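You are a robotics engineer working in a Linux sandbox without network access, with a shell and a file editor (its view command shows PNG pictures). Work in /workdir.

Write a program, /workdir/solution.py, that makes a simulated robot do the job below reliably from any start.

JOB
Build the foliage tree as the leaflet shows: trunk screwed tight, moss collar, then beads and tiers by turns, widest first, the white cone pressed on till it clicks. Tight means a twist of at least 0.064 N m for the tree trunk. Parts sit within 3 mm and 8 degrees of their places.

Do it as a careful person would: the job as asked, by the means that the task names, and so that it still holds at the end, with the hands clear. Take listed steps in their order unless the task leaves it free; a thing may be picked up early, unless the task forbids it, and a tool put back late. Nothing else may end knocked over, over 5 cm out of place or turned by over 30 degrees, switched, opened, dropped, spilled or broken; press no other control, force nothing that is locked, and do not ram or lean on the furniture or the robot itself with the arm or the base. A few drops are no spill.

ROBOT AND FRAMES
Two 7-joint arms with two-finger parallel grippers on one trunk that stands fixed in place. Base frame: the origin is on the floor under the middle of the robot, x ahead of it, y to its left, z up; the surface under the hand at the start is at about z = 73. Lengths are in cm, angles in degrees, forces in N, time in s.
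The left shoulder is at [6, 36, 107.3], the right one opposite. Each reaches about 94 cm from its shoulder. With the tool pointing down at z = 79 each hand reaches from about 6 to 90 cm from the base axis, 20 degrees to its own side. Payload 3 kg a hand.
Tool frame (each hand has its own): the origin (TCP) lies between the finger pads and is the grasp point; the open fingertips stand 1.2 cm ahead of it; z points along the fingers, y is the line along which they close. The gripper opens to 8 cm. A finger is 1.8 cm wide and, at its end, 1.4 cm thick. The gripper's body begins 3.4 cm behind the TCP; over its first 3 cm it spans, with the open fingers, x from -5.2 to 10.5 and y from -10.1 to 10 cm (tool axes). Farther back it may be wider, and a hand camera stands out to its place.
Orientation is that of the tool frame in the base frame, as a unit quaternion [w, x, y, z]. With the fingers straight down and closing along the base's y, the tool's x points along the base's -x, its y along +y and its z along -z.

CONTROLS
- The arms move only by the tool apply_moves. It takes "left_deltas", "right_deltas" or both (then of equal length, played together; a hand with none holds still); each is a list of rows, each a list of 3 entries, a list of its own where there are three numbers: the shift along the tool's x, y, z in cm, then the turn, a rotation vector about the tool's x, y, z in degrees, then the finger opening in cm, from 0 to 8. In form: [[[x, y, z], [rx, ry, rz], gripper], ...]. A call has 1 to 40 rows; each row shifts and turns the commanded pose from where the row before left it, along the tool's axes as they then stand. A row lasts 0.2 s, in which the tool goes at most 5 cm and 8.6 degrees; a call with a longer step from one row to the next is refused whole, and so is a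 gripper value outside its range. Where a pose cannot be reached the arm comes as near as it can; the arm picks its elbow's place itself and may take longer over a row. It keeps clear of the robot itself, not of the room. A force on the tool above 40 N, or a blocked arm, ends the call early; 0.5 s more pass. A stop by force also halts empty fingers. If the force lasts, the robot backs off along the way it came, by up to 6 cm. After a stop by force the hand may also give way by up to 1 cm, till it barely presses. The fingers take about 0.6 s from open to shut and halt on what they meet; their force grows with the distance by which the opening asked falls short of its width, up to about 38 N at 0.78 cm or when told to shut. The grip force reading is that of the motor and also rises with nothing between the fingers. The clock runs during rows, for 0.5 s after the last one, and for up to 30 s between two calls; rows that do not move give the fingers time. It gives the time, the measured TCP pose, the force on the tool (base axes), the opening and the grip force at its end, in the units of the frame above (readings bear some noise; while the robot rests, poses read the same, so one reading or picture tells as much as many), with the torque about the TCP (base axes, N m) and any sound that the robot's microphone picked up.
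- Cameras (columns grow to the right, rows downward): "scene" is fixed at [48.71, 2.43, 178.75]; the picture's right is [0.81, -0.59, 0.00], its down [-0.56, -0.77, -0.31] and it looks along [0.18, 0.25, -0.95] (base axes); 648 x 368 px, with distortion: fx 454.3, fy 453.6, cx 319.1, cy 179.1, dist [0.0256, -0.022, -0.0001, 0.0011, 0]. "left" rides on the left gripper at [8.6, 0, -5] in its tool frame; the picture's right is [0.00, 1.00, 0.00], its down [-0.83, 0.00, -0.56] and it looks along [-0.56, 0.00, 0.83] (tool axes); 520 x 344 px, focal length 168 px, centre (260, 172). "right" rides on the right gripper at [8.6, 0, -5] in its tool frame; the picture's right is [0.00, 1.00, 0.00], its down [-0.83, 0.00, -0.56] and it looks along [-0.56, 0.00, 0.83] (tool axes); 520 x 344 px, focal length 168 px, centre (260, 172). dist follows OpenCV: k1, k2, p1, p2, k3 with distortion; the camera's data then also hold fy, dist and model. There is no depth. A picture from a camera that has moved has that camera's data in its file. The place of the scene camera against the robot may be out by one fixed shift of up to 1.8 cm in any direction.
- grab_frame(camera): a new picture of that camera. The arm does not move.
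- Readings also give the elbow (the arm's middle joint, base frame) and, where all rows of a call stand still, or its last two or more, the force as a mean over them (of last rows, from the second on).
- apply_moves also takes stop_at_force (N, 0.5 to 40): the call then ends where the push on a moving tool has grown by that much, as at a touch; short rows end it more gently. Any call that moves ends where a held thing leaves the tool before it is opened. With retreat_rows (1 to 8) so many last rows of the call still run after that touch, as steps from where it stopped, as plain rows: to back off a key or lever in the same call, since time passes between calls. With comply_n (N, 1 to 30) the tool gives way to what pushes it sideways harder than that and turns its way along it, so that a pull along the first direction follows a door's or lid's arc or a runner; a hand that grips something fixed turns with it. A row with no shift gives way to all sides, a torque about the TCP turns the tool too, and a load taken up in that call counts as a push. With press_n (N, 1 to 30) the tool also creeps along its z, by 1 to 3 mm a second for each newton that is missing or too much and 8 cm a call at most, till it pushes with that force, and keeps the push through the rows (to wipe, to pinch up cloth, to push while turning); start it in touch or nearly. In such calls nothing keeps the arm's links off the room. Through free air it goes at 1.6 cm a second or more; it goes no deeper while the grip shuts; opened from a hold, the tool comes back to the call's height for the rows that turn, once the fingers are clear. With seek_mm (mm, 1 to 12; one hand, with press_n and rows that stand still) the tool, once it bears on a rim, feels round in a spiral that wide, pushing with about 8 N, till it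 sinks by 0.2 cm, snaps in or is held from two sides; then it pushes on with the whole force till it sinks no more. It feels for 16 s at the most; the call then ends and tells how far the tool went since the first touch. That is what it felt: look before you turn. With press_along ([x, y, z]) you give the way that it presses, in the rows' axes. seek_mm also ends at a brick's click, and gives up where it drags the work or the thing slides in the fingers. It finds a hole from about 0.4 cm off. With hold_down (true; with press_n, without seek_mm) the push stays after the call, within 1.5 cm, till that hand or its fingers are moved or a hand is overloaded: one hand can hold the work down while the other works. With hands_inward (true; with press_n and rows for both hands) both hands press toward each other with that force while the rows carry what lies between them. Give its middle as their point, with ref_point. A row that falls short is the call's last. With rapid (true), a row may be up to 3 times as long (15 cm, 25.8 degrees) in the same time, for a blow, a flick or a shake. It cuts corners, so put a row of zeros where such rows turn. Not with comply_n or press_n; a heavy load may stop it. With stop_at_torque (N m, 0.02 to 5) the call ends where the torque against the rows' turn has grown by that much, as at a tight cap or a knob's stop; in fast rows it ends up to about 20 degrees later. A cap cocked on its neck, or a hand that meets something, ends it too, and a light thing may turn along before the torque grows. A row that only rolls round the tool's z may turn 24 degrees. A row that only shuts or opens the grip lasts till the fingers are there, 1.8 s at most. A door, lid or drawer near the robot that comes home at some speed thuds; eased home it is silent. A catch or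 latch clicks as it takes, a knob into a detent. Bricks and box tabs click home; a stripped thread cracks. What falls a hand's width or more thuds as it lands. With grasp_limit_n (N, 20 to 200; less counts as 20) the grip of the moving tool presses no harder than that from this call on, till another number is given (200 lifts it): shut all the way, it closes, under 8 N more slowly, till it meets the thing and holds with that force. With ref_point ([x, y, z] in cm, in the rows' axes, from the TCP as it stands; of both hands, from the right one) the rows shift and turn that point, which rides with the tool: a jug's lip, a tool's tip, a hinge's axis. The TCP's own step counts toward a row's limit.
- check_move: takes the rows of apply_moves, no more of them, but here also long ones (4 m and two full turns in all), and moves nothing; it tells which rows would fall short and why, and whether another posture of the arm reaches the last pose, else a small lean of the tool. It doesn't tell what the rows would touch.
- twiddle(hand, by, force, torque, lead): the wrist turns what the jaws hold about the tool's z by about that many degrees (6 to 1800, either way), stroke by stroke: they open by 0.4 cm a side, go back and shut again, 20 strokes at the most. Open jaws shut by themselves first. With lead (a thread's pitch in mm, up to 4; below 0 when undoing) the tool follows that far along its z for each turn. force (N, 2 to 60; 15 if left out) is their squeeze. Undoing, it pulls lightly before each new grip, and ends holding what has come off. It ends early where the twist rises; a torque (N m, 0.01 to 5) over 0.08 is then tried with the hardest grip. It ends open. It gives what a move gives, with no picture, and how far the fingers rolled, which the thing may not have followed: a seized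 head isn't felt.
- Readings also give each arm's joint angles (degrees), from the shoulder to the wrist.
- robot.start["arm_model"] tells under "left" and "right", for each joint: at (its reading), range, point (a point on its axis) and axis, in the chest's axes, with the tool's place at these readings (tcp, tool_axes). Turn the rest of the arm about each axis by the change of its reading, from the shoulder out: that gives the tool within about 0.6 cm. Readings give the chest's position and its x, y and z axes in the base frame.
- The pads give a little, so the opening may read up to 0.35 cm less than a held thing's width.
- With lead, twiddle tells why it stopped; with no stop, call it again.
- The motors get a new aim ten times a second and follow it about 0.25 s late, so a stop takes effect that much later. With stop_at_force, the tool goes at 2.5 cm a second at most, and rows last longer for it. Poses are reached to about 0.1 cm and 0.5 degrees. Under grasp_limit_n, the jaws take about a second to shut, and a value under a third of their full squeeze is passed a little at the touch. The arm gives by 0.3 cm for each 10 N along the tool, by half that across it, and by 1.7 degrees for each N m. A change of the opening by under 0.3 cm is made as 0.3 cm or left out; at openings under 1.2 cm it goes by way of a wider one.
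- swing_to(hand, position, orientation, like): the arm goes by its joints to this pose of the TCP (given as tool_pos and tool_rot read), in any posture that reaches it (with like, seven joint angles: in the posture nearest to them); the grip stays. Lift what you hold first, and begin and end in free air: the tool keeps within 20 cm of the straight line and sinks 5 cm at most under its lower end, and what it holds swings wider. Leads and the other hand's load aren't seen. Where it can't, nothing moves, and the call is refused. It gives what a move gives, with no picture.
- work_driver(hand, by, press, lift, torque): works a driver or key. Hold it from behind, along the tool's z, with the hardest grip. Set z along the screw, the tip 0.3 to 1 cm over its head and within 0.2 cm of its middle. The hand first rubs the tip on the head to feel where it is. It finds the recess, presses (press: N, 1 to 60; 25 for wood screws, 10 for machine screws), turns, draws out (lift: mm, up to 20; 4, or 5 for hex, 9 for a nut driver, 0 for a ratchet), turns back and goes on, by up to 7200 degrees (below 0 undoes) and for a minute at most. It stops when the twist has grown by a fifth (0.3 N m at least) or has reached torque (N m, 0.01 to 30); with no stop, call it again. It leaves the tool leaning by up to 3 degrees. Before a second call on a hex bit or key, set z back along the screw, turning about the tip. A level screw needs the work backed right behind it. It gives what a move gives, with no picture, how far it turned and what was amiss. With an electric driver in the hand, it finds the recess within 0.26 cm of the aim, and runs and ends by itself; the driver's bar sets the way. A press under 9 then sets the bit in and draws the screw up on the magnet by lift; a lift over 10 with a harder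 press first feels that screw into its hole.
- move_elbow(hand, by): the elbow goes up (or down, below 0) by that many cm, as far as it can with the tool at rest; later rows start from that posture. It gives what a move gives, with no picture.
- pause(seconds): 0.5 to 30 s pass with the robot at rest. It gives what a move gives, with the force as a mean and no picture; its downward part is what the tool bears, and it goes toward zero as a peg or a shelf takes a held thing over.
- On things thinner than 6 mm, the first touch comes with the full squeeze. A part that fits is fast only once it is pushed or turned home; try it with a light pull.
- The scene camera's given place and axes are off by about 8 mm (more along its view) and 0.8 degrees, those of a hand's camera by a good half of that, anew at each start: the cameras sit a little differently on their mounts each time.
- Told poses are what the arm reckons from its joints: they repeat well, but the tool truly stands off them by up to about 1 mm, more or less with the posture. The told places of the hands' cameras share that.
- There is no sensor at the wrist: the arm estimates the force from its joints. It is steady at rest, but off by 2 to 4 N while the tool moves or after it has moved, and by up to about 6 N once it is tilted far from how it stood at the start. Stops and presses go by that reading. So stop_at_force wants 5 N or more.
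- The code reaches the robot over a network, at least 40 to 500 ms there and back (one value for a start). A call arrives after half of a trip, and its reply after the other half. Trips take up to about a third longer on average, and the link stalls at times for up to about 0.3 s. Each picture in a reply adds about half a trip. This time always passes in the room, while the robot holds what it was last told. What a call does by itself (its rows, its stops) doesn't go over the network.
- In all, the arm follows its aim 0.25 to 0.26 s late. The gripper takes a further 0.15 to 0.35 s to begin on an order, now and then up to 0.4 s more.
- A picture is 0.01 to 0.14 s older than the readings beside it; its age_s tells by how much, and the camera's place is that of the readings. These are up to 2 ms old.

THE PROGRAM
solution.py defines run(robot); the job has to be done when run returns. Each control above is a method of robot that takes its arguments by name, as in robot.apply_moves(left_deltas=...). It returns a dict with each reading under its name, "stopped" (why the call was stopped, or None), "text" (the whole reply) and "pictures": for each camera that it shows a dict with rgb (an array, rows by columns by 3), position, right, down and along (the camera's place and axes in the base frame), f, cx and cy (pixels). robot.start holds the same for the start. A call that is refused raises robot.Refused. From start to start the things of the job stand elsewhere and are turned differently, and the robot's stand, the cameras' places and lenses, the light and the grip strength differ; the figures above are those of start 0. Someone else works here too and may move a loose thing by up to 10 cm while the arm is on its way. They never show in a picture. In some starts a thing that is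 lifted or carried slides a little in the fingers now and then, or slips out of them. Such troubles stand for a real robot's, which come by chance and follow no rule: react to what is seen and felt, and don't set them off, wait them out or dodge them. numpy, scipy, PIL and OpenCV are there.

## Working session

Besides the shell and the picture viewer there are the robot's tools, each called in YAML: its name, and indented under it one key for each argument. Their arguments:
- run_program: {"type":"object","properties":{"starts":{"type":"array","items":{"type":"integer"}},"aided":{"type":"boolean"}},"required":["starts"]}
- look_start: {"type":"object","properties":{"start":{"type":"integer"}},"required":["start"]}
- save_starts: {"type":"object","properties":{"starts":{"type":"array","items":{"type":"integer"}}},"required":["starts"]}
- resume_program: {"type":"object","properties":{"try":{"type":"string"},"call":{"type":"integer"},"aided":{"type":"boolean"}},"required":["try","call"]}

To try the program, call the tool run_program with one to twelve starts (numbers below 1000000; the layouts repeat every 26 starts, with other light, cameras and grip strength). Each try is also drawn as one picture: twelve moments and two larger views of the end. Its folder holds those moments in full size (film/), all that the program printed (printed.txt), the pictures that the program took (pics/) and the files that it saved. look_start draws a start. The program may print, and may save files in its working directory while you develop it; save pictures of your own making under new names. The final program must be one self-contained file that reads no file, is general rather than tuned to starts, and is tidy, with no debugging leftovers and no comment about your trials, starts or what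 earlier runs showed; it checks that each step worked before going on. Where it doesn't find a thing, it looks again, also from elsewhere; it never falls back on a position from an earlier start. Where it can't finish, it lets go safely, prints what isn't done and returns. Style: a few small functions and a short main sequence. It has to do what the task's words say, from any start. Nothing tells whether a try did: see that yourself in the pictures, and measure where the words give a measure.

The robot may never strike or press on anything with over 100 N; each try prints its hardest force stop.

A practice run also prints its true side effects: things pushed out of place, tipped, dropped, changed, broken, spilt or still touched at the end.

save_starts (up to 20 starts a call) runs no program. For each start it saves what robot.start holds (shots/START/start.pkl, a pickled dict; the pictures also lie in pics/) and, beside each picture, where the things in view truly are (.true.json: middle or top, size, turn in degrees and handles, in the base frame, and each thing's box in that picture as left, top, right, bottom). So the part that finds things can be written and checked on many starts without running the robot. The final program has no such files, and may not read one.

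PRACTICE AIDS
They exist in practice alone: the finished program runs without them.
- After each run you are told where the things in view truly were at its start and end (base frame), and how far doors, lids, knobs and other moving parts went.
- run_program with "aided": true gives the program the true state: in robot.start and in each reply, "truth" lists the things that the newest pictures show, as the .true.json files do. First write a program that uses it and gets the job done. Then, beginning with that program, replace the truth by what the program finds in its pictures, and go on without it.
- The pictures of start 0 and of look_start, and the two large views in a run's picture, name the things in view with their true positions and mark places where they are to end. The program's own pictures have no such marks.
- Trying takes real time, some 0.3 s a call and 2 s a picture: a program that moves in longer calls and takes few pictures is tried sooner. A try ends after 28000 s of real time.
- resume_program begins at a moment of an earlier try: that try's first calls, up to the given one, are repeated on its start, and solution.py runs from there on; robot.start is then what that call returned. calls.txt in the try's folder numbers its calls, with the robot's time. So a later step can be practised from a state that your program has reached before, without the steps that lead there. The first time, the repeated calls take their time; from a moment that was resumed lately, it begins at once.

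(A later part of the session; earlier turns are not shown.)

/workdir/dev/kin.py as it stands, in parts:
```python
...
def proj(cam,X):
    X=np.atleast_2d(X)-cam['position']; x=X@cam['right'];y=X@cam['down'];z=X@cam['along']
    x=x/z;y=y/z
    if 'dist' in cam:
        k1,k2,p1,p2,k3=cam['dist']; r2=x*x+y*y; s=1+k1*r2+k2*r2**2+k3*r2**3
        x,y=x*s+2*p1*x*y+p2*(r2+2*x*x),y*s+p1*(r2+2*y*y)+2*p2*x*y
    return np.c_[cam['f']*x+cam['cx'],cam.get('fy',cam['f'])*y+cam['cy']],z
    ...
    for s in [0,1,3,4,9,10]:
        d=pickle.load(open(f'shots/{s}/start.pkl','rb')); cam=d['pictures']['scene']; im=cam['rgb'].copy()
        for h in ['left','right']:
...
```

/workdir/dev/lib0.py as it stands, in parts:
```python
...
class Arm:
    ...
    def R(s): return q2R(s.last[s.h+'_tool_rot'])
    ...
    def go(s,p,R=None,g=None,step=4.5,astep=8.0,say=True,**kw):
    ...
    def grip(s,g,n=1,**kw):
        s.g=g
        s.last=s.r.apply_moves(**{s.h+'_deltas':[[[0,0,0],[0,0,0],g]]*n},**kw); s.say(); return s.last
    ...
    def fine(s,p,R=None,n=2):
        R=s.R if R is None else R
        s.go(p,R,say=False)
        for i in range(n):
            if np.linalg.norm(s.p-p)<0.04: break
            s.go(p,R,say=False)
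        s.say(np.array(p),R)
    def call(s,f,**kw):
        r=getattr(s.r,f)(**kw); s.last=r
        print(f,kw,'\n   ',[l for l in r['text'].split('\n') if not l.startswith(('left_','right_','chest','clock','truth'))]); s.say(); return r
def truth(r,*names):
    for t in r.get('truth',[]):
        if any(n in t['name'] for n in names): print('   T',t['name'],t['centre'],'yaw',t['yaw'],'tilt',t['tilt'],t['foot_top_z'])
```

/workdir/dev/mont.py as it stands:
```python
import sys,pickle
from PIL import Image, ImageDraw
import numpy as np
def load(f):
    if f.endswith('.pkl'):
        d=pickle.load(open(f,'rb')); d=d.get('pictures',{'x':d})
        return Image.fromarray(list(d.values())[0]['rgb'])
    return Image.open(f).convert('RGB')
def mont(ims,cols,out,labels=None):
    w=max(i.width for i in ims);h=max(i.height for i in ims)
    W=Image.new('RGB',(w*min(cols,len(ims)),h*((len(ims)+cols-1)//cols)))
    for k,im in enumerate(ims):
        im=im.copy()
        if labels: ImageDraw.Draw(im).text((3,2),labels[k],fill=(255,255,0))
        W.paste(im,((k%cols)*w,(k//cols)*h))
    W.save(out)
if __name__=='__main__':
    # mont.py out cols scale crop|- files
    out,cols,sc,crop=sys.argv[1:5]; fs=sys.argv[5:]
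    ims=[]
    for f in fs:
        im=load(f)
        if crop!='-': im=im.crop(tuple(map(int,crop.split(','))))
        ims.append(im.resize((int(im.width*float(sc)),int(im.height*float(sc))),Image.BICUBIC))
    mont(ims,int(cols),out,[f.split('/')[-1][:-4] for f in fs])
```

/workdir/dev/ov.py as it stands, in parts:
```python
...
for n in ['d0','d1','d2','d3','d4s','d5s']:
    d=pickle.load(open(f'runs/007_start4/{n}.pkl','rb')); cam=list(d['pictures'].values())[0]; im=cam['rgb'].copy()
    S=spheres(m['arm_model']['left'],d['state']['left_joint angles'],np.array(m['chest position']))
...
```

View /workdir/pics/v.png

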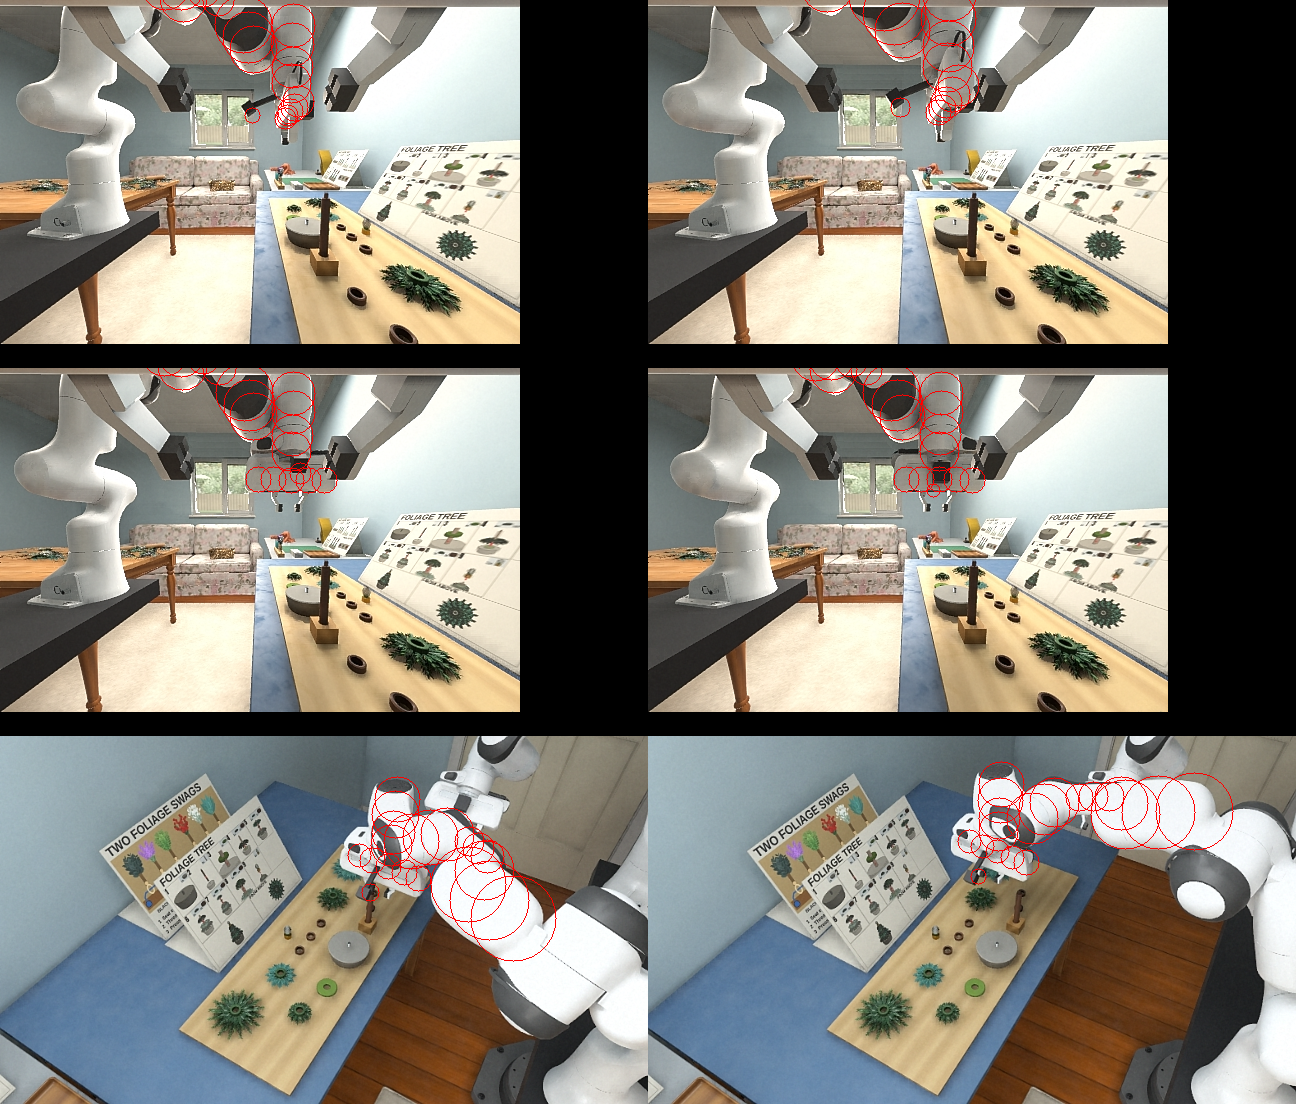

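```bash
cd /workdir; cat > dev/ov2.py <<'EOF'
import sys; sys.path.insert(0,'dev')
from kin import *
from mont import mont
from PIL import Image
def q2R(q): return Rot.from_quat([q[1],q[2],q[3],q[0]]).as_matrix()
ims=[]
for n,ax in [('d1',0),('d3',1)]:
    d=pickle.load(open(f'runs/007_start4/{n}.pkl','rb')); cam=d['pictures']['right']; st=d['state']
    p=np.array(st['left_tool_pos']);R=q2R(st['left_tool_rot'])
    a=np.arange(15,-13,-1/25); z=np.arange(-24,3,1/25)
    Aa,Z=np.meshgrid(a,z); X=p+Aa[...,None]*R[:,ax]+Z[...,None]*R[:,2]
    uv,_=proj(cam,X.reshape(-1,3)); uv=uv.reshape(*Aa.shape,2).astype(np.float32)-.5
    im=cv2.remap(cam['rgb'],uv[...,0],uv[...,1],cv2.INTER_CUBIC)
    for k in range(-10,15,5): cv2.line(im,(int((15-k)*25),0),(int((15-k)*25),700),(255,0,0),1); cv2.putText(im,str(k),(int((15-k)*25)+2,12),0,.4,(255,0,0))
    for k in range(-20,3,5): cv2.line(im,(0,int((k+24)*25)),(700,int((k+24)*25)),(255,0,0),1); cv2.putText(im,str(k),(2,int((k+24)*25)-2),0,.4,(255,0,0))
    ims.append(Image.fromarray(im))
mont(ims,2,'pics/v.png')
EOF
python3 dev/ov2.py
```

```text
(no output)
```

View /workdir/pics/v.png

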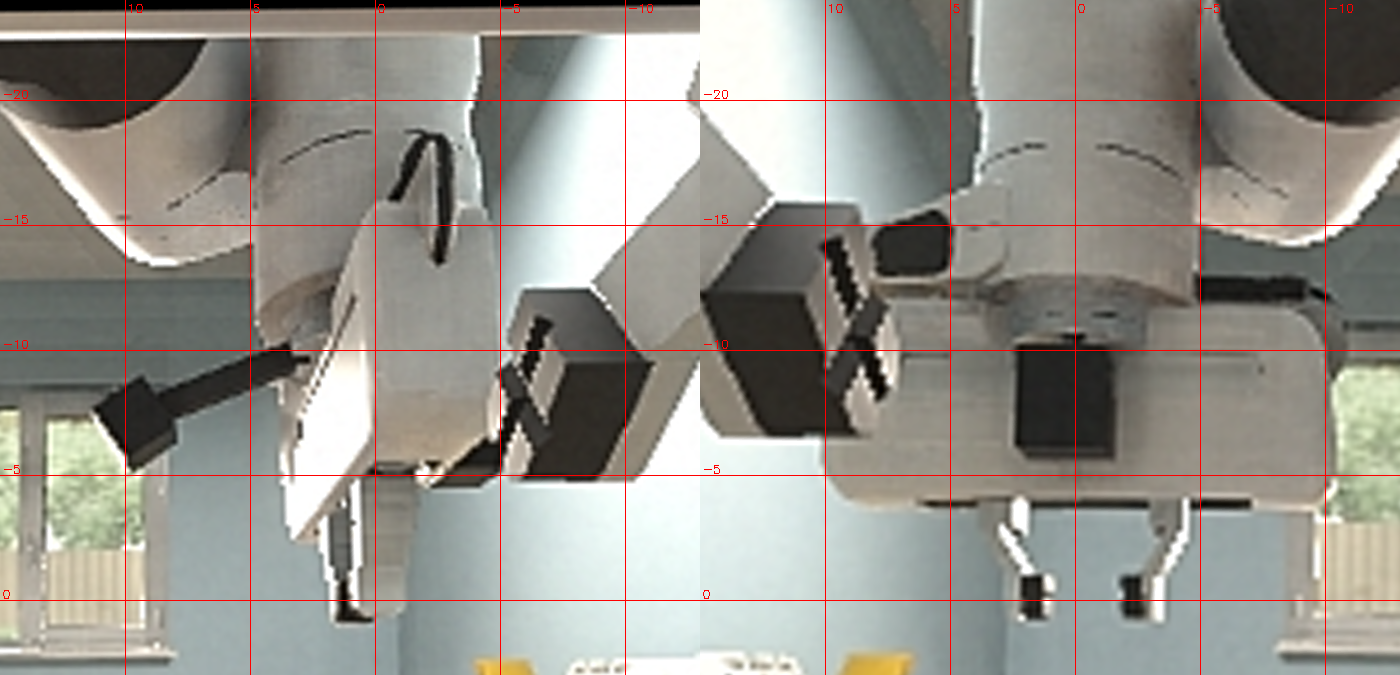

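```bash
cd /workdir; cat > dev/plan0.py <<'EOF'
import numpy as np, pickle, time
from scipy.spatial.transform import Rotation as Rot
np.set_printoptions(precision=1, suppress=True, linewidth=220)
st=pickle.load(open('shots/4/start.pkl','rb'))
class K:
    def __init__(s,hand):
        m=st['arm_model'][hand]; c=np.array(st['chest position'])
        s.pt=np.array(m['point'])+c; s.ax=np.array(m['axis']); s.ax/=np.linalg.norm(s.ax,axis=1)[:,None]
        s.at=np.array(m['at']); s.tcp=np.array(m['tcp'])+c; s.R=np.array(m['tool_axes']).T; s.rng=np.array(m['range'])
    def fk(s,Q):
        n=len(Q); R=np.tile(np.eye(3),(n,1,1)); t=np.zeros((n,3)); P=[];A=[]
        for i in range(7):
            P.append(R@s.pt[i]+t); A.append(R@s.ax[i])
            R=R@Rot.from_rotvec(np.radians(Q[:,i]-s.at[i])[:,None]*s.ax[i]).as_matrix(); t=P[-1]-R@s.pt[i]
        return np.stack(P,1),np.stack(A,1),R@s.tcp+t,R@s.R
    def ik(s,p,R,Q,it=25):
        Q=Q.copy(); free=[0,1,3,4,5,6]
        for _ in range(it):
            P,A,p1,R1=s.fk(Q)
            e=np.c_[(p-p1)/20,Rot.from_matrix(R@R1.transpose(0,2,1)).as_rotvec()]
            J=np.concatenate([np.cross(A,p1[:,None]-P)/20,A],2)[:,free]
            d=np.linalg.solve(J@J.transpose(0,2,1)+.002*np.eye(6),J@e[...,None])[...,0]
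            d*=np.minimum(1,.5/np.abs(d).max(1,keepdims=True).clip(1e-9))
            Q[:,free]+=np.degrees(d); Q[:,6]=(Q[:,6]-s.rng[6].mean()+180)%360-180+s.rng[6].mean()
            Q[:,3]=Q[:,3].clip(30,170)
        return Q,np.linalg.norm(e,axis=1)<.005
    def spheres(s,Q,g):
        P,A,p,R=s.fk(Q)
        W=P[:,4]; f=A[:,4]*np.sign(np.sum(A[:,4]*(W-P[:,3]),1))[:,None]; sd=-A[:,5]
        fa=np.array([(0,0,5.6),(0,4,5.6),(0,7.5,5.6),(-5,9.5,3.5),(-9,9,3.5),(-13,8.5,3.5),(-18,5,5),(-22,0,6),(-28,0,6),(-34,0,6)])
        tl=[(0,0,-24.5,4.8),(0,0,-20.7,5),(0,0,-16,4.8),(0,0,-13.5,4.8),(0,6.5,-13.5,2.5),(9.6,0,-6.6,2.2),(6,0,-8.2,1.5)]
        tl+=[(0,y,z,r) for y in (-8,-5,-2,2,5,8) for z,r in ((-5.7,2.6),(-8,3.2))]
        tl+=[(0,k*(g/2+y),z,r) for k in(-1,1) for y,z,r in((.7,0,1.0),(1.6,-2.2,1.2))]
        tl=np.array(tl)
        C=np.concatenate([W[:,None]+fa[:,0,None]*f[:,None]+fa[:,1,None]*sd[:,None],p[:,None]+tl[:,:3]@R.transpose(0,2,1)],1)
        return C,np.r_[fa[:,2],tl[:,3]]
def ori(yaw,tilt):
    return Rot.from_euler('ZY',np.c_[yaw,-tilt],degrees=True).as_matrix()@np.diag([-1.,1,-1])
def clear(C,r,obs):
    obs=np.array(obs)
    dr=np.linalg.norm(C[:,:,None,:2]-obs[:,:2],axis=-1)-obs[:,2]; dz=C[:,:,None,2]-obs[:,3]
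    d=np.hypot(dr.clip(0),dz.clip(0))+np.minimum(np.maximum(dr,dz),0)-r[:,None]
    d=d.min(2)
    d[:,:-4]=np.minimum(d[:,:-4],C[:,:-4,2]-74.1-r[:-4]+1)
    leaf=((94.6-C[...,0])*.92+(C[...,2]-73)*.38)-r
    return np.minimum(d,leaf)
parts={'moss':(67.2,40,2.7,75.1),'b1':(70.2,9,1.3,75.3),'b2':(72.3,3,1.3,75.3),'b3':(79.7,21.7,1.3,75.3),'b4':(79.6,27.5,1.3,75.3),'b5':(79.7,33.3,1.3,75.3),
'widest':(82.7,58,7.5,76.4),'wide':(83.7,-3.5,6.4,75.8),'middle':(81.7,11.3,5.3,76.4),'narrow':(79.7,42.7,4.3,75.8),'narrowest':(69.2,50,3.3,76.3),'top':(85.4,30.5,1.05,78.3)}
tree=[(67.7,27.5,5.6,78.1),(67.7,27.5,.8,93.3),(67.7,16,2.6,77.1)]
tiers=[(67.7,27.5,r,z) for r,z in ((7.5,81.2),(6.4,83.9),(5.3,86.5),(4.3,89.2),(3.3,92))]
if __name__=='__main__':
  k=K('left')
  T=np.arange(-45,26,5.)
  print(' '*14,T)
  for name,nt in [('b1',2),('b2',2),('b3',0),('b3',2),('b4',0),('b4',1),('b5',0),('b5',2),('widest',0),('wide',1),('middle',2),('narrow',3),('narrowest',4),('top',5)]:
    x,y,r,top=parts[name]
    obs=tree+tiers[:nt]+[v for n,v in parts.items() if n!=name and not(name=='top')]
    Y,TT,E=[a.ravel() for a in np.meshgrid(np.arange(-180,180,10.),T,np.arange(-60,61,15.),indexing='ij')]
    z=(74.3 if name[0] in 'bt' else top-.7)+1.2*np.cos(np.radians(TT))+.9*np.abs(np.sin(np.radians(TT)))
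    p=np.c_[z*0+x,z*0+y,z]; R=ori(Y,TT)
    az=np.degrees(np.arctan2(y-36,x-6))
    Q=np.tile([0,50,0,85,0,40,0.],(len(p),1)); Q[:,2]=E; Q[:,0]=-az-E*.7; Q[:,6]=Y-az
    Q,ok=k.ik(p,R,Q)
    ok&=((Q>k.rng[:,0]+8)&(Q<k.rng[:,1]-8)).all(1)&(Q[:,3]>42)
    C,rr=k.spheres(Q,4.2); D=clear(C,rr,obs)
    d=np.minimum(D[:,:-4].min(1),D[:,-4:].min(1)+2); d[~ok]=-9
    best=[np.argmax(np.where(TT==t,d,-99)) for t in T]
    print(f'{name:10s}{nt} cl ',d[best]); print('           yaw',Y[best]); print('           q3 ',E[best])
EOF
time python3 dev/plan0.py
```

```text
               [-45. -40. -35. -30. -25. -20. -15. -10.  -5.   0.   5.  10.  15.  20.  25.]
b1        2 cl  [2.  2.3 2.6 2.9 3.1 3.2 2.9 2.9 2.9 2.6 2.9 2.7 2.9 3.2 2.4]
           yaw [-140. -100. -110. -110. -110. -120. -120.  -30.  -30.  140.  150.   70.   60.   60.   50.]
           q3  [  0.  45. -60. -45. -15.  30. -30. -45.  60.   0.  45. -60. -15. -15. -45.]
b2        2 cl  [3.4 3.4 3.4 3.4 3.4 3.4 3.3 3.4 3.4 3.3 3.3 3.4 3.3 3.4 2.4]
           yaw [-150. -150. -150. -150. -150. -150. -150.  170.    0. -180. -180.  -10.   30.   30.  -30.]
           q3  [ 60. -60. -15. -15.  60. -15.   0.  45. -30. -15. -45.  45.  15. -60. -45.]
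b3        0 cl  [0.8 1.2 1.4 1.7 1.9 2.2 2.6 2.5 2.4 2.4 2.3 2.3 2.  0.4 0.2]
           yaw [-100. -100.  -90.  -90.  -90.  -70.  -60.  -60.  -60.  -70.  110. -160. -150.   50.   50.]
           q3  [-45.   0. -15. -60.  30.  15. -45. -15. -30. -60. -60.   0.  15. -45.   0.]
b3        2 cl  [-1.  -1.4 -0.2 -0.6  0.5  1.4  1.   0.7  1.3  1.9  2.3  2.2  1.   0.  -0.9]
           yaw [-100. -100.  -90.  -90.  -80.  -70.  -70.  130. -180. -180. -180. -180.  110.  100.  100.]
           q3  [ 15.  30. -30. -60. -15.  15.  15. -60. -60. -45. -45.  60. -60. -45. -45.]
b4        0 cl  [-0.7 -0.3  0.2  0.5  0.9  1.5  2.6  1.9  0.6 -0.8  0.6  2.1  2.   1.5  0.9]
           yaw [-150. -150. -150.   60.   60.   50.   30.   20.  -20.    0. -180. -180. -130. -130. -120.]
           q3  [-45. -45. -60.  30. -15. -30. -60. -60. -60. -60. -60. -60. -45. -30. -60.]
b4        1 cl  [-3.  -1.7 -2.1 -1.  -1.3 -0.4  1.2  0.4 -0.4 -0.8  0.6  2.1  1.6 -0.4 -1.4]
           yaw [-160.   70.   70.   60. -160.   50.   30.  -30.   10. -150. -180. -180. -160. -130. -120.]
           q3  [-45.  15.  60.  30. -60.  30. -15. -30. -15. -60. -60. -60.  60. -45.  60.]
b5        0 cl  [ 1.7  2.1  2.3  2.1  1.9  2.1  2.4  2.4  1.2 -0.8  1.2  2.2  2.   0.9  0.5]
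           yaw [  90.   90.   90.   90.   90. -180.  -30.  -10.   20.   80. -160.  170.  170.  -20.  -20.]
           q3  [  0.  45.  15. -45.  30.  45. -30. -45. -45. -45. -45. -30.   0.  45.  45.]
b5        2 cl  [ 1.5  1.7  1.3  1.   0.9  0.8  0.8  0.5  0.  -0.8  1.2  2.2  2.   0.7  0.2]
           yaw [  80.   80.   80.   70.   70.   70.  -20.   70.   70.   70. -160. -180.  170. -110. -120.]
           q3  [ 60. -30.  45. -30. -30. -60. -45. -60. -60. -45. -45. -15.   0. -15. -30.]
widest    0 cl  [ 4.9  5.6  6.2  6.4  6.6  6.8  6.9  7.   6.7 -9.   5.6  5.7  5.5  4.8  3.8]
           yaw [-120. -120. -120. -130. -130. -130. -130. -140. -140. -180.  -30.  -30.  -30.  -50.  -60.]
           q3  [  0.  60.  30.   0.  30.  60.  45. -60. -30. -60.  45.  15. -45. -60. -45.]
wide      1 cl  [ 3.3  2.5  3.  -9.  -9.  -9.  -9.  -9.  -9.  -9.  -9.  -9.  -9.  -9.  -9. ]
           yaw [ 120.  140.  140. -180. -180. -180. -180. -180. -180. -180. -180. -180. -180. -180. -180.]
           q3  [  0.  45.  30. -60. -60. -60. -60. -60. -60. -60. -60. -60. -60. -60. -60.]
middle    2 cl  [ 3.   3.3  3.5  4.9  4.9  5.   5.4  5.6  5.5 -9.   4.7  4.4  4.1  3.3  2.5]
           yaw [-120. -120. -120.  140.  130.  150.  150.  150.  140. -180.  -90.  -90. -100. -100. -100.]
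           q3  [-15. -45.  60. -45. -30.   0.   0.   0.  45. -60.  30. -60.  15. -15.  45.]
narrow    3 cl  [2.1 2.5 3.  3.4 3.8 4.2 4.5 4.7 4.7 4.3 3.7 3.5 3.4 2.2 1.2]
           yaw [ 100.  100.  100.  100.  100.  100.  100.  100.  100.  -90. -140. -150. -150.   10.    0.]
           q3  [-30.  15.  45.   0.   0.   0.  15. -60. -60.  45.  30.  15.  30.  15.  30.]
narrowest 4 cl  [4.7 4.7 4.6 4.7 4.7 4.8 5.  5.2 5.2 4.9 5.2 4.9 5.  4.7 3.7]
           yaw [ 150.  150.  150.  160.  160.  160. -150.   10. -160.   20.   20.   20.   30.  -20.  -10.]
           q3  [-45.  30. -45.  60.  30.  60.  30. -45.   0.  60.  45.  30.  60.   0.  15.]
top       5 cl  [ 0.6  0.5  0.3  0.2  0.1  0.  -0.1  0.2  0.7 -9.   0.8  0.2 -0.1  0.   0.1]
           yaw [ 100.  100.  100.  100.  100.  100.  100.  120. -110. -180.  -50.  -60.  -80.  -80.  -80.]
           q3  [-45.  60. -60.  15.  45.  45. -60. -30. -15. -60. -30. -45. -15. -60. -30.]
real	0m9.274s
user	0m9.052s
sys	0m0.416s
```

```bash
cd /workdir; sed -i 's/leaf=((94.6-C\[...,0\])\*.92+(C\[...,2\]-73)\*.38)-r/leaf=((94.65-C[...,0])*.89+(C[...,2]-73)*.45)-r/' dev/plan0.py; cat > dev/plan1.py <<'EOF'
import sys; sys.path.insert(0,'dev')
from plan0 import *
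k=K('left')
T=np.arange(-45,26,5.)
names=[f'fa{i}' for i in range(10)]+['l7a','l7b','l7c','l7d','pilot','cam','stalk']+['palm']*12+['fing']*4
pre=[(67.7,27.5,5.6,78.1),(67.7,27.5,.4,79.5),(67.7,16,.8,89.2),(67.7,16,2.6,77.1)]
for name,obs in [('top',tree+tiers),('top',pre+[v for n,v in parts.items() if n!='top']),('b4',tree+tiers[:1]+[parts[n] for n in ('top','b3','middle','narrow')]),('b3',tree+tiers[:2]+[parts[n] for n in ('top','middle','narrow')]),('b5',tree+tiers[:4]+[parts[n] for n in ('top',)])]:
    x,y,r,top=parts[name]
    Y,TT,E=[a.ravel() for a in np.meshgrid(np.arange(-180,180,7.5),T,np.arange(-90,91,15.),indexing='ij')]
    z=74.3+1.2*np.cos(np.radians(TT))+.9*np.abs(np.sin(np.radians(TT)))
    p=np.c_[z*0+x,z*0+y,z]; R=ori(Y,TT)
    az=np.degrees(np.arctan2(y-36,x-6))
    Q=np.tile([0,50,0,85,0,40,0.],(len(p),1)); Q[:,2]=E; Q[:,0]=-az-E*.7; Q[:,6]=Y-az
    Q,ok=k.ik(p,R,Q)
    ok&=((Q>k.rng[:,0]+8)&(Q<k.rng[:,1]-8)).all(1)&(Q[:,3]>42)
    C,rr=k.spheres(Q,4.2); D=clear(C,rr,obs); D[:,-4:]+=2
    d=D.min(1); d[~ok]=-9
    print(name)
    for t in T[::2]:
        b=np.argmax(np.where(TT==t,d,-99)); o=np.argsort(D[b])[:3]
        print('  ',t,Y[b],Q[b].round(),' '.join(f'{names[i]}={D[b,i]:.1f}' for i in o), 'arm',D[b,:10].min().round(1), ok[b])
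EOF
python3 dev/plan1.py
```

```text
top
   -45.0 97.5 [-11.  80.  15.  42.  34.  63.  72.] palm=0.9 palm=1.1 palm=2.1 arm 6.7 True
   -35.0 97.5 [-16.  79.  30.  47.   7.  57.  84.] palm=0.6 palm=0.7 palm=2.3 arm 4.3 True
   -25.0 97.5 [ 12.  79. -30.  44.  60.  67.  75.] palm=0.3 palm=0.5 palm=2.4 arm 3.7 True
   -15.0 97.5 [ 19.  83. -45.  42.  65.  70.  79.] palm=0.1 palm=0.4 palm=2.4 arm 2.5 True
   -5.0 -112.5 [  18.   79.  -30.   43.   28.   62. -115.] fa0=0.7 fa1=1.0 palm=1.4 arm 0.7 True
   5.0 -52.5 [ 17.  77. -30.  47.  38.  60. -62.] fa0=0.8 palm=1.0 palm=1.0 arm 0.8 True
   15.0 -82.5 [-22.  88.  60.  43. -51.  66. -71.] palm=0.1 palm=0.4 fa2=0.7 arm 0.7 True
   25.0 -82.5 [-21.  83.  45.  47. -23.  58. -82.] palm=0.3 palm=0.5 fa2=2.1 arm 2.1 True
top
   -45.0 -157.5 [ -17.   67.   30.   75. -108.   33.  -78.] palm=1.9 palm=2.0 palm=2.1 arm 2.8 True
   -35.0 -135.0 [ -3.  66.  15.  68. -68.  41. -83.] palm=2.6 palm=2.7 palm=2.8 arm 2.9 True
   -25.0 157.5 [ -29.   76.   45.   72.  -60.   30. -174.] palm=3.1 palm=3.1 palm=3.4 arm 5.9 True
   -15.0 165.0 [   4.   64.    0.   68.    5.   33. -195.] palm=3.4 palm=3.7 palm=3.7 arm 4.1 True
   -5.0 150.0 [ -22.   87.   60.   48.  -66.   66. -189.] palm=3.5 cam=3.6 palm=3.6 arm 7.9 True
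   5.0 -22.5 [  4.  71.   0.  53.   2.  52. -20.] palm=3.5 palm=3.8 cam=3.9 arm 6.2 True
   15.0 -30.0 [ -7.  66.  15.  67. -10.  35. -25.] cam=2.9 palm=3.4 palm=3.4 arm 5.9 True
   25.0 -22.5 [ 16.  64. -15.  73.  47.  25. -50.] cam=2.3 palm=3.1 palm=3.1 arm 4.1 True
b4
   -45.0 75.0 [  3.  77. -15.  45.  57.  84.  52.] palm=-2.2 palm=-1.3 palm=-1.1 arm 7.6 True
   -35.0 67.5 [-25.  88.  60.  46. -31.  77.  74.] palm=-1.7 palm=-0.8 palm=-0.3 arm 4.6 True
   -25.0 52.5 [ 2. 75.  0. 42. 20. 79. 47.] palm=-0.3 palm=0.5 palm=0.5 arm 4.7 True
   -15.0 15.0 [ -1.  75.  15.  43. -10.  77.  23.] cam=1.2 palm=2.3 stalk=2.6 arm 3.3 True
   -5.0 30.0 [ 38.  81. -60.  63.  68.  73.  12.] cam=-0.4 fa0=0.3 palm=0.7 arm 0.3 True
   5.0 -180.0 [  42.   91.  -75.   61.   82.   81. -198.] fa0=0.7 palm=2.5 palm=2.5 arm 0.7 True
   15.0 -165.0 [  -1.   75.   15.   43.  -10.   77. -157.] cam=1.8 palm=2.3 stalk=2.4 arm 3.3 True
   25.0 -127.5 [ -11.   78.   30.   43.  -10.   78. -124.] palm=-0.3 palm=0.5 palm=0.5 arm 4.2 True
b3
   -45.0 -97.5 [ 21.  75.   0.  48. -45.  76. -57.] palm=-0.7 palm=0.2 palm=0.9 arm 8.0 True
   -35.0 -90.0 [ 32.  78. -30.  47.  -3.  71. -67.] palm=-0.2 palm=0.6 palm=1.4 arm 8.5 True
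   -25.0 -82.5 [ 41.  87. -60.  48.  41.  75. -76.] palm=0.1 palm=0.9 palm=1.4 arm 8.2 True
   -15.0 -67.5 [-11.  85.  60.  48. -74.  84. -34.] cam=0.7 palm=1.4 palm=1.9 arm 3.8 True
   -5.0 172.5 [  41.   71.  -45.   72.   55.   53. -200.] fa0=1.6 palm=1.9 palm=2.0 arm 1.6 True
   5.0 -180.0 [  35.   76.  -45.   58.   49.   68. -187.] palm=2.3 palm=2.3 palm=2.4 arm 3.0 True
   15.0 105.0 [ 42.  85. -60.  53.  51.  73. 104.] palm=0.3 palm=0.9 cam=1.0 arm 6.1 True
   25.0 97.5 [ 41.  87. -60.  48.  41.  75. 104.] cam=-0.9 palm=0.1 palm=0.9 arm 8.2 True
b5
   -45.0 82.5 [-37.  88.  60.  56. -22.  69.  78.] palm=1.7 palm=2.7 palm=2.7 arm 8.4 True
   -35.0 75.0 [-33.  87.  60.  53. -31.  73.  77.] palm=1.6 palm=1.8 palm=2.1 arm 7.1 True
   -25.0 75.0 [ 26.  82. -60.  58.  85.  87.  45.] palm=1.2 palm=1.2 palm=1.4 arm 5.8 True
   -15.0 67.5 [-34.  82.  60.  63. -52.  69.  84.] palm=0.6 palm=0.6 cam=0.7 arm 2.3 True
   -5.0 67.5 [ 30.  72. -45.  69.  55.  63.  45.] cam=0.1 palm=0.4 palm=0.4 arm 0.8 True
   5.0 -157.5 [  29.   73.  -45.   65.   51.   66. -176.] fa0=1.2 fa1=1.3 palm=1.4 arm 1.2 True
   15.0 172.5 [   2.   74.    0.   43.   -1.   78. -185.] palm=1.9 cam=2.3 palm=2.5 arm 3.5 True
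   25.0 -105.0 [ -29.   76.   45.   62.  -23.   63. -102.] palm=1.2 palm=1.2 palm=1.4 arm 4.6 True
```

```bash
cd /workdir; cat runs/005_start1/calls.txt | tr '\n' ';'; cat > dev/e5.py <<'EOF'
def run(robot):
    L=Arm(robot,'left'); L.g=0
    def tr():
        truth(robot.grab_frame(camera='left'),'trunk','base')
    for dx,dy in [(.1,0),(.2,0),(.3,0),(0,.15),(0,.25),(0,-.35),(0,0)]:
        L.go([67.7+dx,27.5+dy,92.6],ori(),say=False)
        L.fine(np.array([67.7+dx,27.5+dy,92.6]),ori())
        L.go([67.7+dx,27.5+dy,90.5],ori(),step=0.15,stop_at_force=6)
        if dx+dy==0: break
        L.go(L.p+[0,0,92.6-L.p[2]],say=False)
    tr()
    for t in [0.064,0.08,0.1,0.12,0.15,0.2,0.3,0.45]:
        r=L.call('twiddle',hand='left',by=1800 if t<.07 else 90,force=15,torque=t,lead=1.25); tr()
EOF
cat dev/lib0.py dev/e5.py > solution.py
```

```text
1 2.3 s apply_moves;2 3.9 s apply_moves;3 6.2 s apply_moves;4 7.4 s apply_moves;5 8.4 s apply_moves;6 9.4 s apply_moves;7 10.7 s apply_moves;8 11.7 s apply_moves;9 12.8 s apply_moves;10 13.0 s grab_frame;11 14.7 s apply_moves;12 15.0 s grab_frame;13 16.6 s apply_moves;14 16.9 s grab_frame;15 18.5 s apply_moves;16 19.5 s apply_moves;17 20.5 s apply_moves;18 20.9 s grab_frame;19 21.2 s grab_frame;20 24.4 s apply_moves;21 24.6 s grab_frame;22 26.0 s pause;23 95.3 s twiddle;24 95.5 s grab_frame;25 95.9 s grab_frame;
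```

resume_program:
  try: "005_start1"
  call: 18
  aided: true

```text
start 1: the program ran to its end; ended at 257 s after 54 calls; force stops 0; side effects: none; picture: runs/008_start1/film.png
truly, at the start (base frame, cm): moss collar middle [67.2, 40.0, 74.6], turned -90.0 degrees; spacer bead middle [79.7, 33.3, 74.7], turned -90.0 degrees; widest tier middle [82.7, 58.0, 75.2], turned -90.0 degrees; spacer bead middle [79.6, 27.5, 74.7], turned -90.0 degrees; wide tier middle [83.7, -3.5, 74.9], turned -90.0 degrees; spacer bead middle [79.7, 21.7, 74.7], turned -90.0 degrees; middle tier middle [81.7, 11.3, 75.2], turned -90.0 degrees; spacer bead middle [70.2, 9.0, 74.7], turned -90.0 degrees; narrow tier middle [79.7, 42.7, 74.9], turned -90.0 degrees; spacer bead middle [72.3, 3.0, 74.7], turned -90.0 degrees; narrowest tier middle [69.2, 50.0, 75.2], turned -90.0 degrees; tree trunk middle [67.7, 16.0, 81.7], turned -90.0 degrees; white cone topper middle [85.4, 30.5, 76.2], turned -90.0 degrees; concrete tree base middle [67.7, 27.5, 76.8], turned -90.0 degrees
truly, at the end (base frame, cm): moss collar middle [67.2, 40.0, 74.6], turned -90.0 degrees; spacer bead middle [79.7, 33.3, 74.7], turned -90.0 degrees; widest tier middle [82.7, 58.0, 75.2], turned -90.0 degrees; spacer bead middle [79.7, 27.5, 74.7], turned -90.0 degrees; wide tier middle [83.7, -3.5, 74.9], turned -90.0 degrees; spacer bead middle [79.7, 21.7, 74.7], turned -90.0 degrees; middle tier middle [81.7, 11.3, 75.2], turned -90.0 degrees; spacer bead middle [70.2, 9.0, 74.7], turned -90.0 degrees; narrow tier middle [79.7, 42.7, 74.9], turned -90.0 degrees; spacer bead middle [72.3, 3.0, 74.7], turned -90.0 degrees; narrowest tier middle [69.2, 50.0, 75.2], turned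 -90.0 degrees; tree trunk middle [67.4, 27.7, 85.7], turned -4.0 degrees; white cone topper middle [85.4, 30.5, 76.2], turned -90.0 degrees; concrete tree base middle [67.4, 27.7, 76.8], turned -133.0 degrees; tree board middle [76.2, 27.5, 75.0], turned -90.0 degrees; tree leaflet middle [104.3, 28.9, 86.3], turned -90.0 degrees
] yaw -90.0 tilt 0 [74.1, 79.5]
twiddle {'hand': 'left', 'by': 90, 'force': 15, 'torque': 0.1, 'lead': 1.25} 
    ['fingers rolled: 90.0', 'strokes: 2']
t=161.5 left p=[67.94 27.44 91.67]  F=[-0.4, 0.1, -2.2] M=[0.1, -0.04, 0.04] gap=2.54 gf=0.0 q=[-29.8, 30.3, 40.9, 109.3, -25.6, 49.3, -205.2] stop=None
   T tree trunk [67.9, 27.4, 85.7] yaw 160.0 tilt 0 [78.2, 93.3]
   T concrete tree base [67.9, 27.4, 76.8] yaw -90.0 tilt 0 [74.1, 79.5]
twiddle {'hand': 'left', 'by': 90, 'force': 15, 'torque': 0.12, 'lead': 1.25} 
    ['fingers rolled: 90.0', 'strokes: 2']
t=181.9 left p=[67.93 27.44 91.65]  F=[-0.9, 0.0, -1.5] M=[0.16, 0.01, 0.1] gap=2.56 gf=0.0 q=[-25.2, 28.7, 35.9, 109.3, -21.9, 48.9, -177.5] stop=None
   T tree trunk [67.9, 27.4, 85.7] yaw 71.0 tilt 0 [78.1, 93.3]
   T concrete tree base [67.9, 27.4, 76.8] yaw -90.0 tilt 0 [74.1, 79.5]
twiddle {'hand': 'left', 'by': 90, 'force': 15, 'torque': 0.15, 'lead': 1.25} 
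    ['fingers rolled: 90.0', 'strokes: 2']
t=197.2 left p=[67.91 27.47 91.63]  F=[-0.1, 1.6, -0.8] M=[0.0, 0.1, 0.04] gap=2.54 gf=0.1 q=[-30.0, 30.6, 41.2, 109.1, -25.9, 49.8, -205.1] stop=None
   T tree trunk [67.8, 27.6, 85.7] yaw 37.0 tilt 0 [78.1, 93.3]
   T concrete tree base [67.8, 27.6, 76.8] yaw -92.0 tilt 0 [74.1, 79.5]
twiddle {'hand': 'left', 'by': 90, 'force': 15, 'torque': 0.2, 'lead': 1.25} 
    ['fingers rolled: 90.0', 'strokes: 2']
t=220.1 left p=[67.83 27.56 91.6 ]  F=[-0.2, 1.1, -1.5] M=[0.05, 0.08, 0.11] gap=2.54 gf=0.1 q=[-25.7, 28.6, 36.2, 109.7, -22.1, 48.6, -177.3] stop=None
   T tree trunk [67.8, 27.6, 85.7] yaw 34.0 tilt 0 [78.1, 93.3]
   T concrete tree base [67.8, 27.6, 76.8] yaw -95.0 tilt 0 [74.1, 79.5]
twiddle {'hand': 'left', 'by': 90, 'force': 15, 'torque': 0.3, 'lead': 1.25} 
    ['fingers rolled: 90.0', 'strokes: 2']
t=234.9 left p=[67.84 27.55 91.62]  F=[-0.7, 0.6, -0.7] M=[0.05, 0.01, 0.08] gap=2.54 gf=0.0 q=[-30.6, 30.6, 41.6, 109.4, -25.9, 49.5, -205.2] stop=None
   T tree trunk [67.6, 27.6, 85.7] yaw 28.0 tilt 0 [78.1, 93.3]
   T concrete tree base [67.6, 27.6, 76.8] yaw -101.0 tilt 0 [74.1, 79.5]
twiddle {'hand': 'left', 'by': 90, 'force': 15, 'torque': 0.45, 'lead': 1.25} 
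    ['fingers rolled: 90.0', 'strokes: 2']
t=255.9 left p=[67.69 27.61 91.59]  F=[-0.2, 0.0, 0.0] M=[0.17, 0.04, 0.03] gap=2.56 gf=0.1 q=[-26.1, 28.4, 36.5, 110.3, -22.2, 48.0, -177.2] stop=None
   T tree trunk [67.4, 27.7, 85.7] yaw -4.0 tilt 0 [78.1, 93.3]
   T concrete tree base [67.4, 27.7, 76.8] yaw -133.0 tilt 0 [74.1, 79.5]
```

```bash
cd /workdir; sed -e 's/ q=\[[^]]*\]//' runs/008_start1/printed.txt | cut -c1-200 | head -26; python3 dev/mont.py pics/v.png 4 1.5 130,40,390,320 $(ls runs/008_start1/pics/*left.png | sed -n '2p;3p;8p;10p')
```

```text
t=24.9 left p=[67.86 27.47 92.61] err [ 0.06 -0.03  0.01] [-0.34 -0.46  0.34] F=[-0.1, 0.1, -1.4] M=[0.01, -0.02, -0.05] gap=1.53 gf=27.5 stop=None
t=28.1 left p=[67.73 27.5  91.1 ] err [-0.07  0.    0.6 ] [ 0.11  0.   -0.23] F=[-1.9, -0.9, -1.4] M=[0.14, -0.1, 0.05] gap=1.53 gf=27.9 stop=stopped in row 12 (left hand): the force on the tool chang
t=32.1 left p=[67.92 27.52 92.58] err [ 0.02  0.02 -0.02] [ 0.11  0.11 -0.23] F=[-1.7, 0.9, -0.8] M=[0.03, -0.24, -0.01] gap=1.53 gf=28.0 stop=None
t=35.2 left p=[67.86 27.5  91.13] err [-0.04  0.    0.63] [-0.23 -0.34  0.34] F=[-1.1, 0.5, -0.4] M=[0.03, 0.01, 0.0] gap=1.53 gf=28.3 stop=stopped in row 11 (left hand): the force on the tool changed
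t=40.3 left p=[67.99 27.44 92.63] err [-0.01 -0.06  0.03] [0.11 0.23 0.46] F=[-0.7, 0.2, -2.2] M=[0.05, 0.06, -0.02] gap=1.53 gf=27.9 stop=None
t=43.6 left p=[67.97 27.51 91.15] err [-0.03  0.01  0.65] [ 0.    0.11 -0.11] F=[-1.1, 1.6, 0.0] M=[0.14, 0.08, -0.02] gap=1.53 gf=28.0 stop=stopped in row 13 (left hand): the force on the tool change
t=48.6 left p=[67.74 27.65 92.58] err [ 0.04  0.   -0.02] [ 0.11 -0.23  0.46] F=[-0.3, 2.1, -1.3] M=[-0.09, -0.04, -0.02] gap=1.53 gf=27.6 stop=None
t=50.8 left p=[67.74 27.67 92.09] err [0.04 0.02 1.59] [ 0.11 -0.23  0.46] F=[-0.1, 0.6, 0.0] M=[0.03, 0.03, -0.03] gap=1.53 gf=27.5 stop=stopped in row 7 (left hand): the force on the tool changed by
t=54.6 left p=[67.67 27.75 92.6 ] err [-0.03  0.    0.  ] [0.11 0.23 0.  ] F=[0.6, 0.6, -1.6] M=[0.17, 0.07, -0.07] gap=1.53 gf=27.9 stop=None
t=56.9 left p=[67.72 27.73 92.13] err [ 0.02 -0.02  1.63] [0.11 0.23 0.  ] F=[0.6, 1.9, -2.6] M=[0.02, 0.0, -0.09] gap=1.53 gf=28.3 stop=stopped in row 7 (left hand): the force on the tool changed by 
t=62.0 left p=[67.66 27.18 92.62] err [-0.04  0.03  0.02] [-0.23 -0.23  0.  ] F=[-1.0, -0.6, -1.4] M=[0.2, -0.06, -0.11] gap=1.53 gf=28.0 stop=None
t=64.3 left p=[67.71 27.16 92.13] err [0.01 0.01 1.63] [0.11 0.23 0.  ] F=[0.4, 0.3, -0.5] M=[0.08, 0.05, 0.01] gap=1.53 gf=27.7 stop=stopped in row 8 (left hand): the force on the tool changed by as 
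t=67.2 left p=[67.71 27.51 92.61] err [0.01 0.01 0.01] [ 0.11 -0.57  0.11] F=[-1.0, 1.2, -2.5] M=[0.06, -0.01, 0.08] gap=1.53 gf=28.0 stop=None
t=69.2 left p=[67.77 27.47 92.12] err [ 0.07 -0.03  1.62] [-0.34 -0.23  0.11] F=[-1.0, -1.0, -0.5] M=[0.14, -0.02, 0.11] gap=1.53 gf=27.8 stop=stopped in row 6 (left hand): the force on the tool chang
   T tree trunk [67.7, 27.5, 87.1] yaw -91.0 tilt 1 [79.5, 94.7]
   T concrete tree base [67.9, 27.4, 76.8] yaw -90.0 tilt 0 [74.1, 79.5]
twiddle {'hand': 'left', 'by': 1800, 'force': 15, 'torque': 0.064, 'lead': 1.25} 
    ['fingers rolled: 1010.0', 'strokes: 8']
t=138.8 left p=[67.9  27.49 91.7 ]  F=[-0.5, 0.8, -1.9] M=[0.06, 0.06, 0.04] gap=2.54 gf=0.1 stop=None
   T tree trunk [67.9, 27.4, 85.8] yaw -20.0 tilt 0 [78.2, 93.4]
   T concrete tree base [67.9, 27.4, 76.8] yaw -90.0 tilt 0 [74.1, 79.5]
twiddle {'hand': 'left', 'by': 90, 'force': 15, 'torque': 0.08, 'lead': 1.25} 
    ['fingers rolled: 90.0', 'strokes: 2']
t=147.3 left p=[67.94 27.43 91.68]  F=[-0.5, 0.9, -1.0] M=[0.02, 0.06, 0.03] gap=2.54 gf=0.1 stop=None
   T tree trunk [67.9, 27.4, 85.8] yaw -109.0 tilt 0 [78.2, 93.4]
   T concrete tree base [67.9, 27.4, 76.8] yaw -90.0 tilt 0 [74.1, 79.5]
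```

View /workdir/pics/v.png

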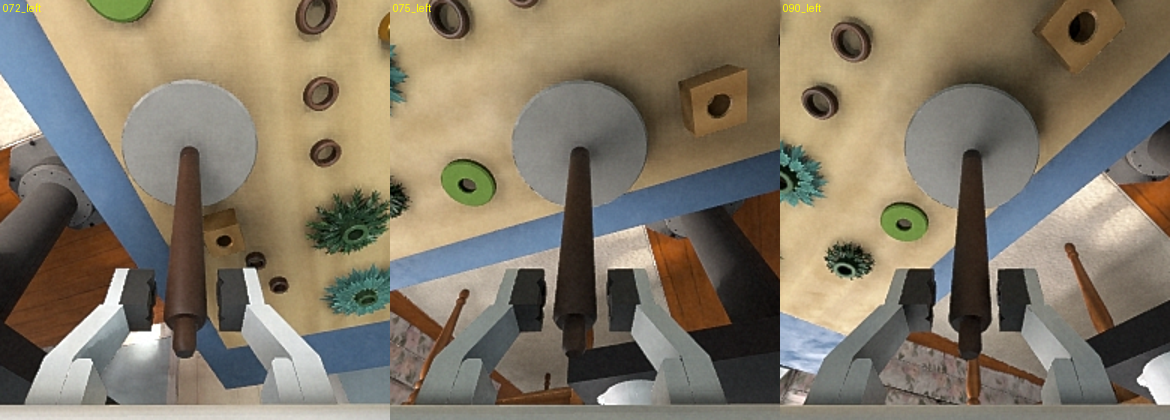

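```bash
cd /workdir; cat > dev/e6.py <<'EOF'
def run(robot):
    L=Arm(robot,'left'); L.g=2.6
    def tr():
        truth(robot.grab_frame(camera='left'),'trunk','base')
    L.call('apply_moves',left_deltas=[[[0,0,0],[0,0,-10],2.6]]*3)
    L.call('apply_moves',left_deltas=[[[0,0,0],[0,0,2],2.6]]*3)
    L.call('pause',seconds=.5)
    L.grip(0); L.call('pause',seconds=.5); tr()
    for i in range(4):
        L.call('apply_moves',left_deltas=[[[0,0,0],[0,0,1],0]]*3+[[[0,0,0],[0,0,0],0]]*3); 
        if i%2: tr()
    L.grip(2.6);L.call('pause',seconds=.5)
    L.grip(0)
    L.call('apply_moves',left_deltas=[[[0,0,0],[0,0,1],0]]*15,stop_at_torque=0.1); tr()
    L.grip(2.6)
    for t in [0.08,0.1,0.12]:
        r=L.call('twiddle',hand='left',by=60,force=30,torque=t,lead=1.25); tr()
EOF
cat dev/lib0.py dev/e6.py > solution.py
```

```text
(no output)
```

resume_program:
  try: "005_start1"
  call: 23
  aided: true

```text
start 1: the program ran to its end; ended at 155 s after 24 calls; force stops 0; side effects: none; picture: runs/009_start1/film.png
truly, at the start (base frame, cm): moss collar middle [67.2, 40.0, 74.6], turned -90.0 degrees; spacer bead middle [79.7, 33.3, 74.7], turned -90.0 degrees; widest tier middle [82.7, 58.0, 75.2], turned -90.0 degrees; spacer bead middle [79.6, 27.5, 74.7], turned -90.0 degrees; wide tier middle [83.7, -3.5, 74.9], turned -90.0 degrees; spacer bead middle [79.7, 21.7, 74.7], turned -90.0 degrees; middle tier middle [81.7, 11.3, 75.2], turned -90.0 degrees; spacer bead middle [70.2, 9.0, 74.7], turned -90.0 degrees; narrow tier middle [79.7, 42.7, 74.9], turned -90.0 degrees; spacer bead middle [72.3, 3.0, 74.7], turned -90.0 degrees; narrowest tier middle [69.2, 50.0, 75.2], turned -90.0 degrees; tree trunk middle [67.7, 16.0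, 81.7], turned -90.0 degrees; white cone topper middle [85.4, 30.5, 76.2], turned -90.0 degrees; concrete tree base middle [67.7, 27.5, 76.8], turned -90.0 degrees
truly, at the end (base frame, cm): moss collar middle [67.2, 40.0, 74.6], turned -90.0 degrees; spacer bead middle [79.7, 33.3, 74.7], turned -90.0 degrees; widest tier middle [82.7, 58.0, 75.2], turned -90.0 degrees; spacer bead middle [79.6, 27.5, 74.7], turned -90.0 degrees; wide tier middle [83.7, -3.5, 74.9], turned -90.0 degrees; spacer bead middle [79.7, 21.7, 74.7], turned -90.0 degrees; middle tier middle [81.7, 11.3, 75.2], turned -90.0 degrees; spacer bead middle [70.2, 9.0, 74.7], turned -90.0 degrees; narrow tier middle [79.7, 42.7, 74.9], turned -90.0 degrees; spacer bead middle [72.3, 3.0, 74.7], turned -90.0 degrees; narrowest tier middle [69.2, 50.0, 75.2], turned -90.0 degrees; tree trunk middle [67.6, 27.6, 85.7], turned -91.0 degrees; white cone topper middle [85.4, 30.5, 76.2], turned -90.0 degrees; concrete tree base middle [67.6, 27.6, 76.8], turned -92.0 degrees; tree board middle [76.2, 27.5, 75.0], turned -90.0 degrees; tree leaflet middle [104.3, 28.9, 86.3], turned -90.0 degrees
 0, 1], 0], [[0, 0, 0], [0, 0, 1], 0], [[0, 0, 0], [0, 0, 1], 0], [[0, 0, 0], [0, 0, 1], 0], [[0, 0, 0], [0, 0, 1], 0], [[0, 0, 0], [0, 0, 1], 0], [[0, 0, 0], [0, 0, 1], 0]], 'stop_at_torque': 0.1} 
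    ["left joints allow a turn about the tool's z of: [150.0, -220.0]", 'stopped in row 2 (left hand): the torque grew by the amount asked; the commanded pose is now the measured one']
t=116.2 left p=[67.66 27.48 90.69]  F=[-2.2, 1.0, -1.2] M=[0.05, -0.1, 0.13] gap=1.55 gf=28.4 q=[-10.2, 25.5, 19.3, 110.7, -12.1, 45.6, -86.7] stop=stopped in row 2 (left hand): the torque grew by the amount asked; the commanded pose is now the measured one
   T tree trunk [67.7, 27.5, 85.7] yaw -90.0 tilt 0 [78.1, 93.3]
   T concrete tree base [67.7, 27.5, 76.8] yaw -90.0 tilt 0 [74.1, 79.5]
t=118.0 left p=[67.66 27.47 90.69]  F=[-2.3, 0.9, -1.3] M=[0.04, -0.09, 0.17] gap=2.65 gf=0.2 q=[-10.2, 25.5, 19.3, 110.7, -12.1, 45.6, -86.7] stop=None
twiddle {'hand': 'left', 'by': 60, 'force': 30, 'torque': 0.08, 'lead': 1.25} 
    ['fingers rolled: 1.0', 'strokes: 2', 'stopped: the twist at the wrist rose to the torque asked for']
t=129.6 left p=[67.63 27.47 90.69]  F=[-0.2, -0.4, -0.4] M=[0.18, 0.06, 0.0] gap=2.54 gf=0.0 q=[-10.2, 25.5, 19.4, 110.8, -12.3, 45.5, -87.5] stop=the twist at the wrist rose to the torque asked for
   T tree trunk [67.6, 27.6, 85.7] yaw -86.0 tilt 0 [78.1, 93.3]
   T concrete tree base [67.6, 27.6, 76.8] yaw -92.0 tilt 0 [74.1, 79.5]
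twiddle {'hand': 'left', 'by': 60, 'force': 30, 'torque': 0.1, 'lead': 1.25} 
    ['fingers rolled: 2.0', 'strokes: 2', 'stopped: the twist at the wrist rose to the torque asked for']
t=141.8 left p=[67.62 27.47 90.68]  F=[-0.1, 1.0, 0.1] M=[-0.02, -0.02, 0.06] gap=2.54 gf=0.2 q=[-10.6, 25.6, 19.8, 110.8, -12.6, 45.6, -89.7] stop=the twist at the wrist rose to the torque asked for
   T tree trunk [67.6, 27.6, 85.7] yaw -89.0 tilt 0 [78.1, 93.3]
   T concrete tree base [67.6, 27.6, 76.8] yaw -92.0 tilt 0 [74.1, 79.5]
twiddle {'hand': 'left', 'by': 60, 'force': 30, 'torque': 0.12, 'lead': 1.25} 
    ['fingers rolled: 2.0', 'strokes: 2', 'stopped: the twist at the wrist rose to the torque asked for']
t=154.1 left p=[67.57 27.36 90.68]  F=[-0.4, 0.0, -0.7] M=[0.19, 0.01, -0.02] gap=2.54 gf=0.1 q=[-11.8, 25.7, 21.2, 110.9, -13.4, 45.5, -97.4] stop=the twist at the wrist rose to the torque asked for
   T tree trunk [67.6, 27.6, 85.7] yaw -91.0 tilt 0 [78.1, 93.3]
   T concrete tree base [67.6, 27.6, 76.8] yaw -92.0 tilt 0 [74.1, 79.5]
```

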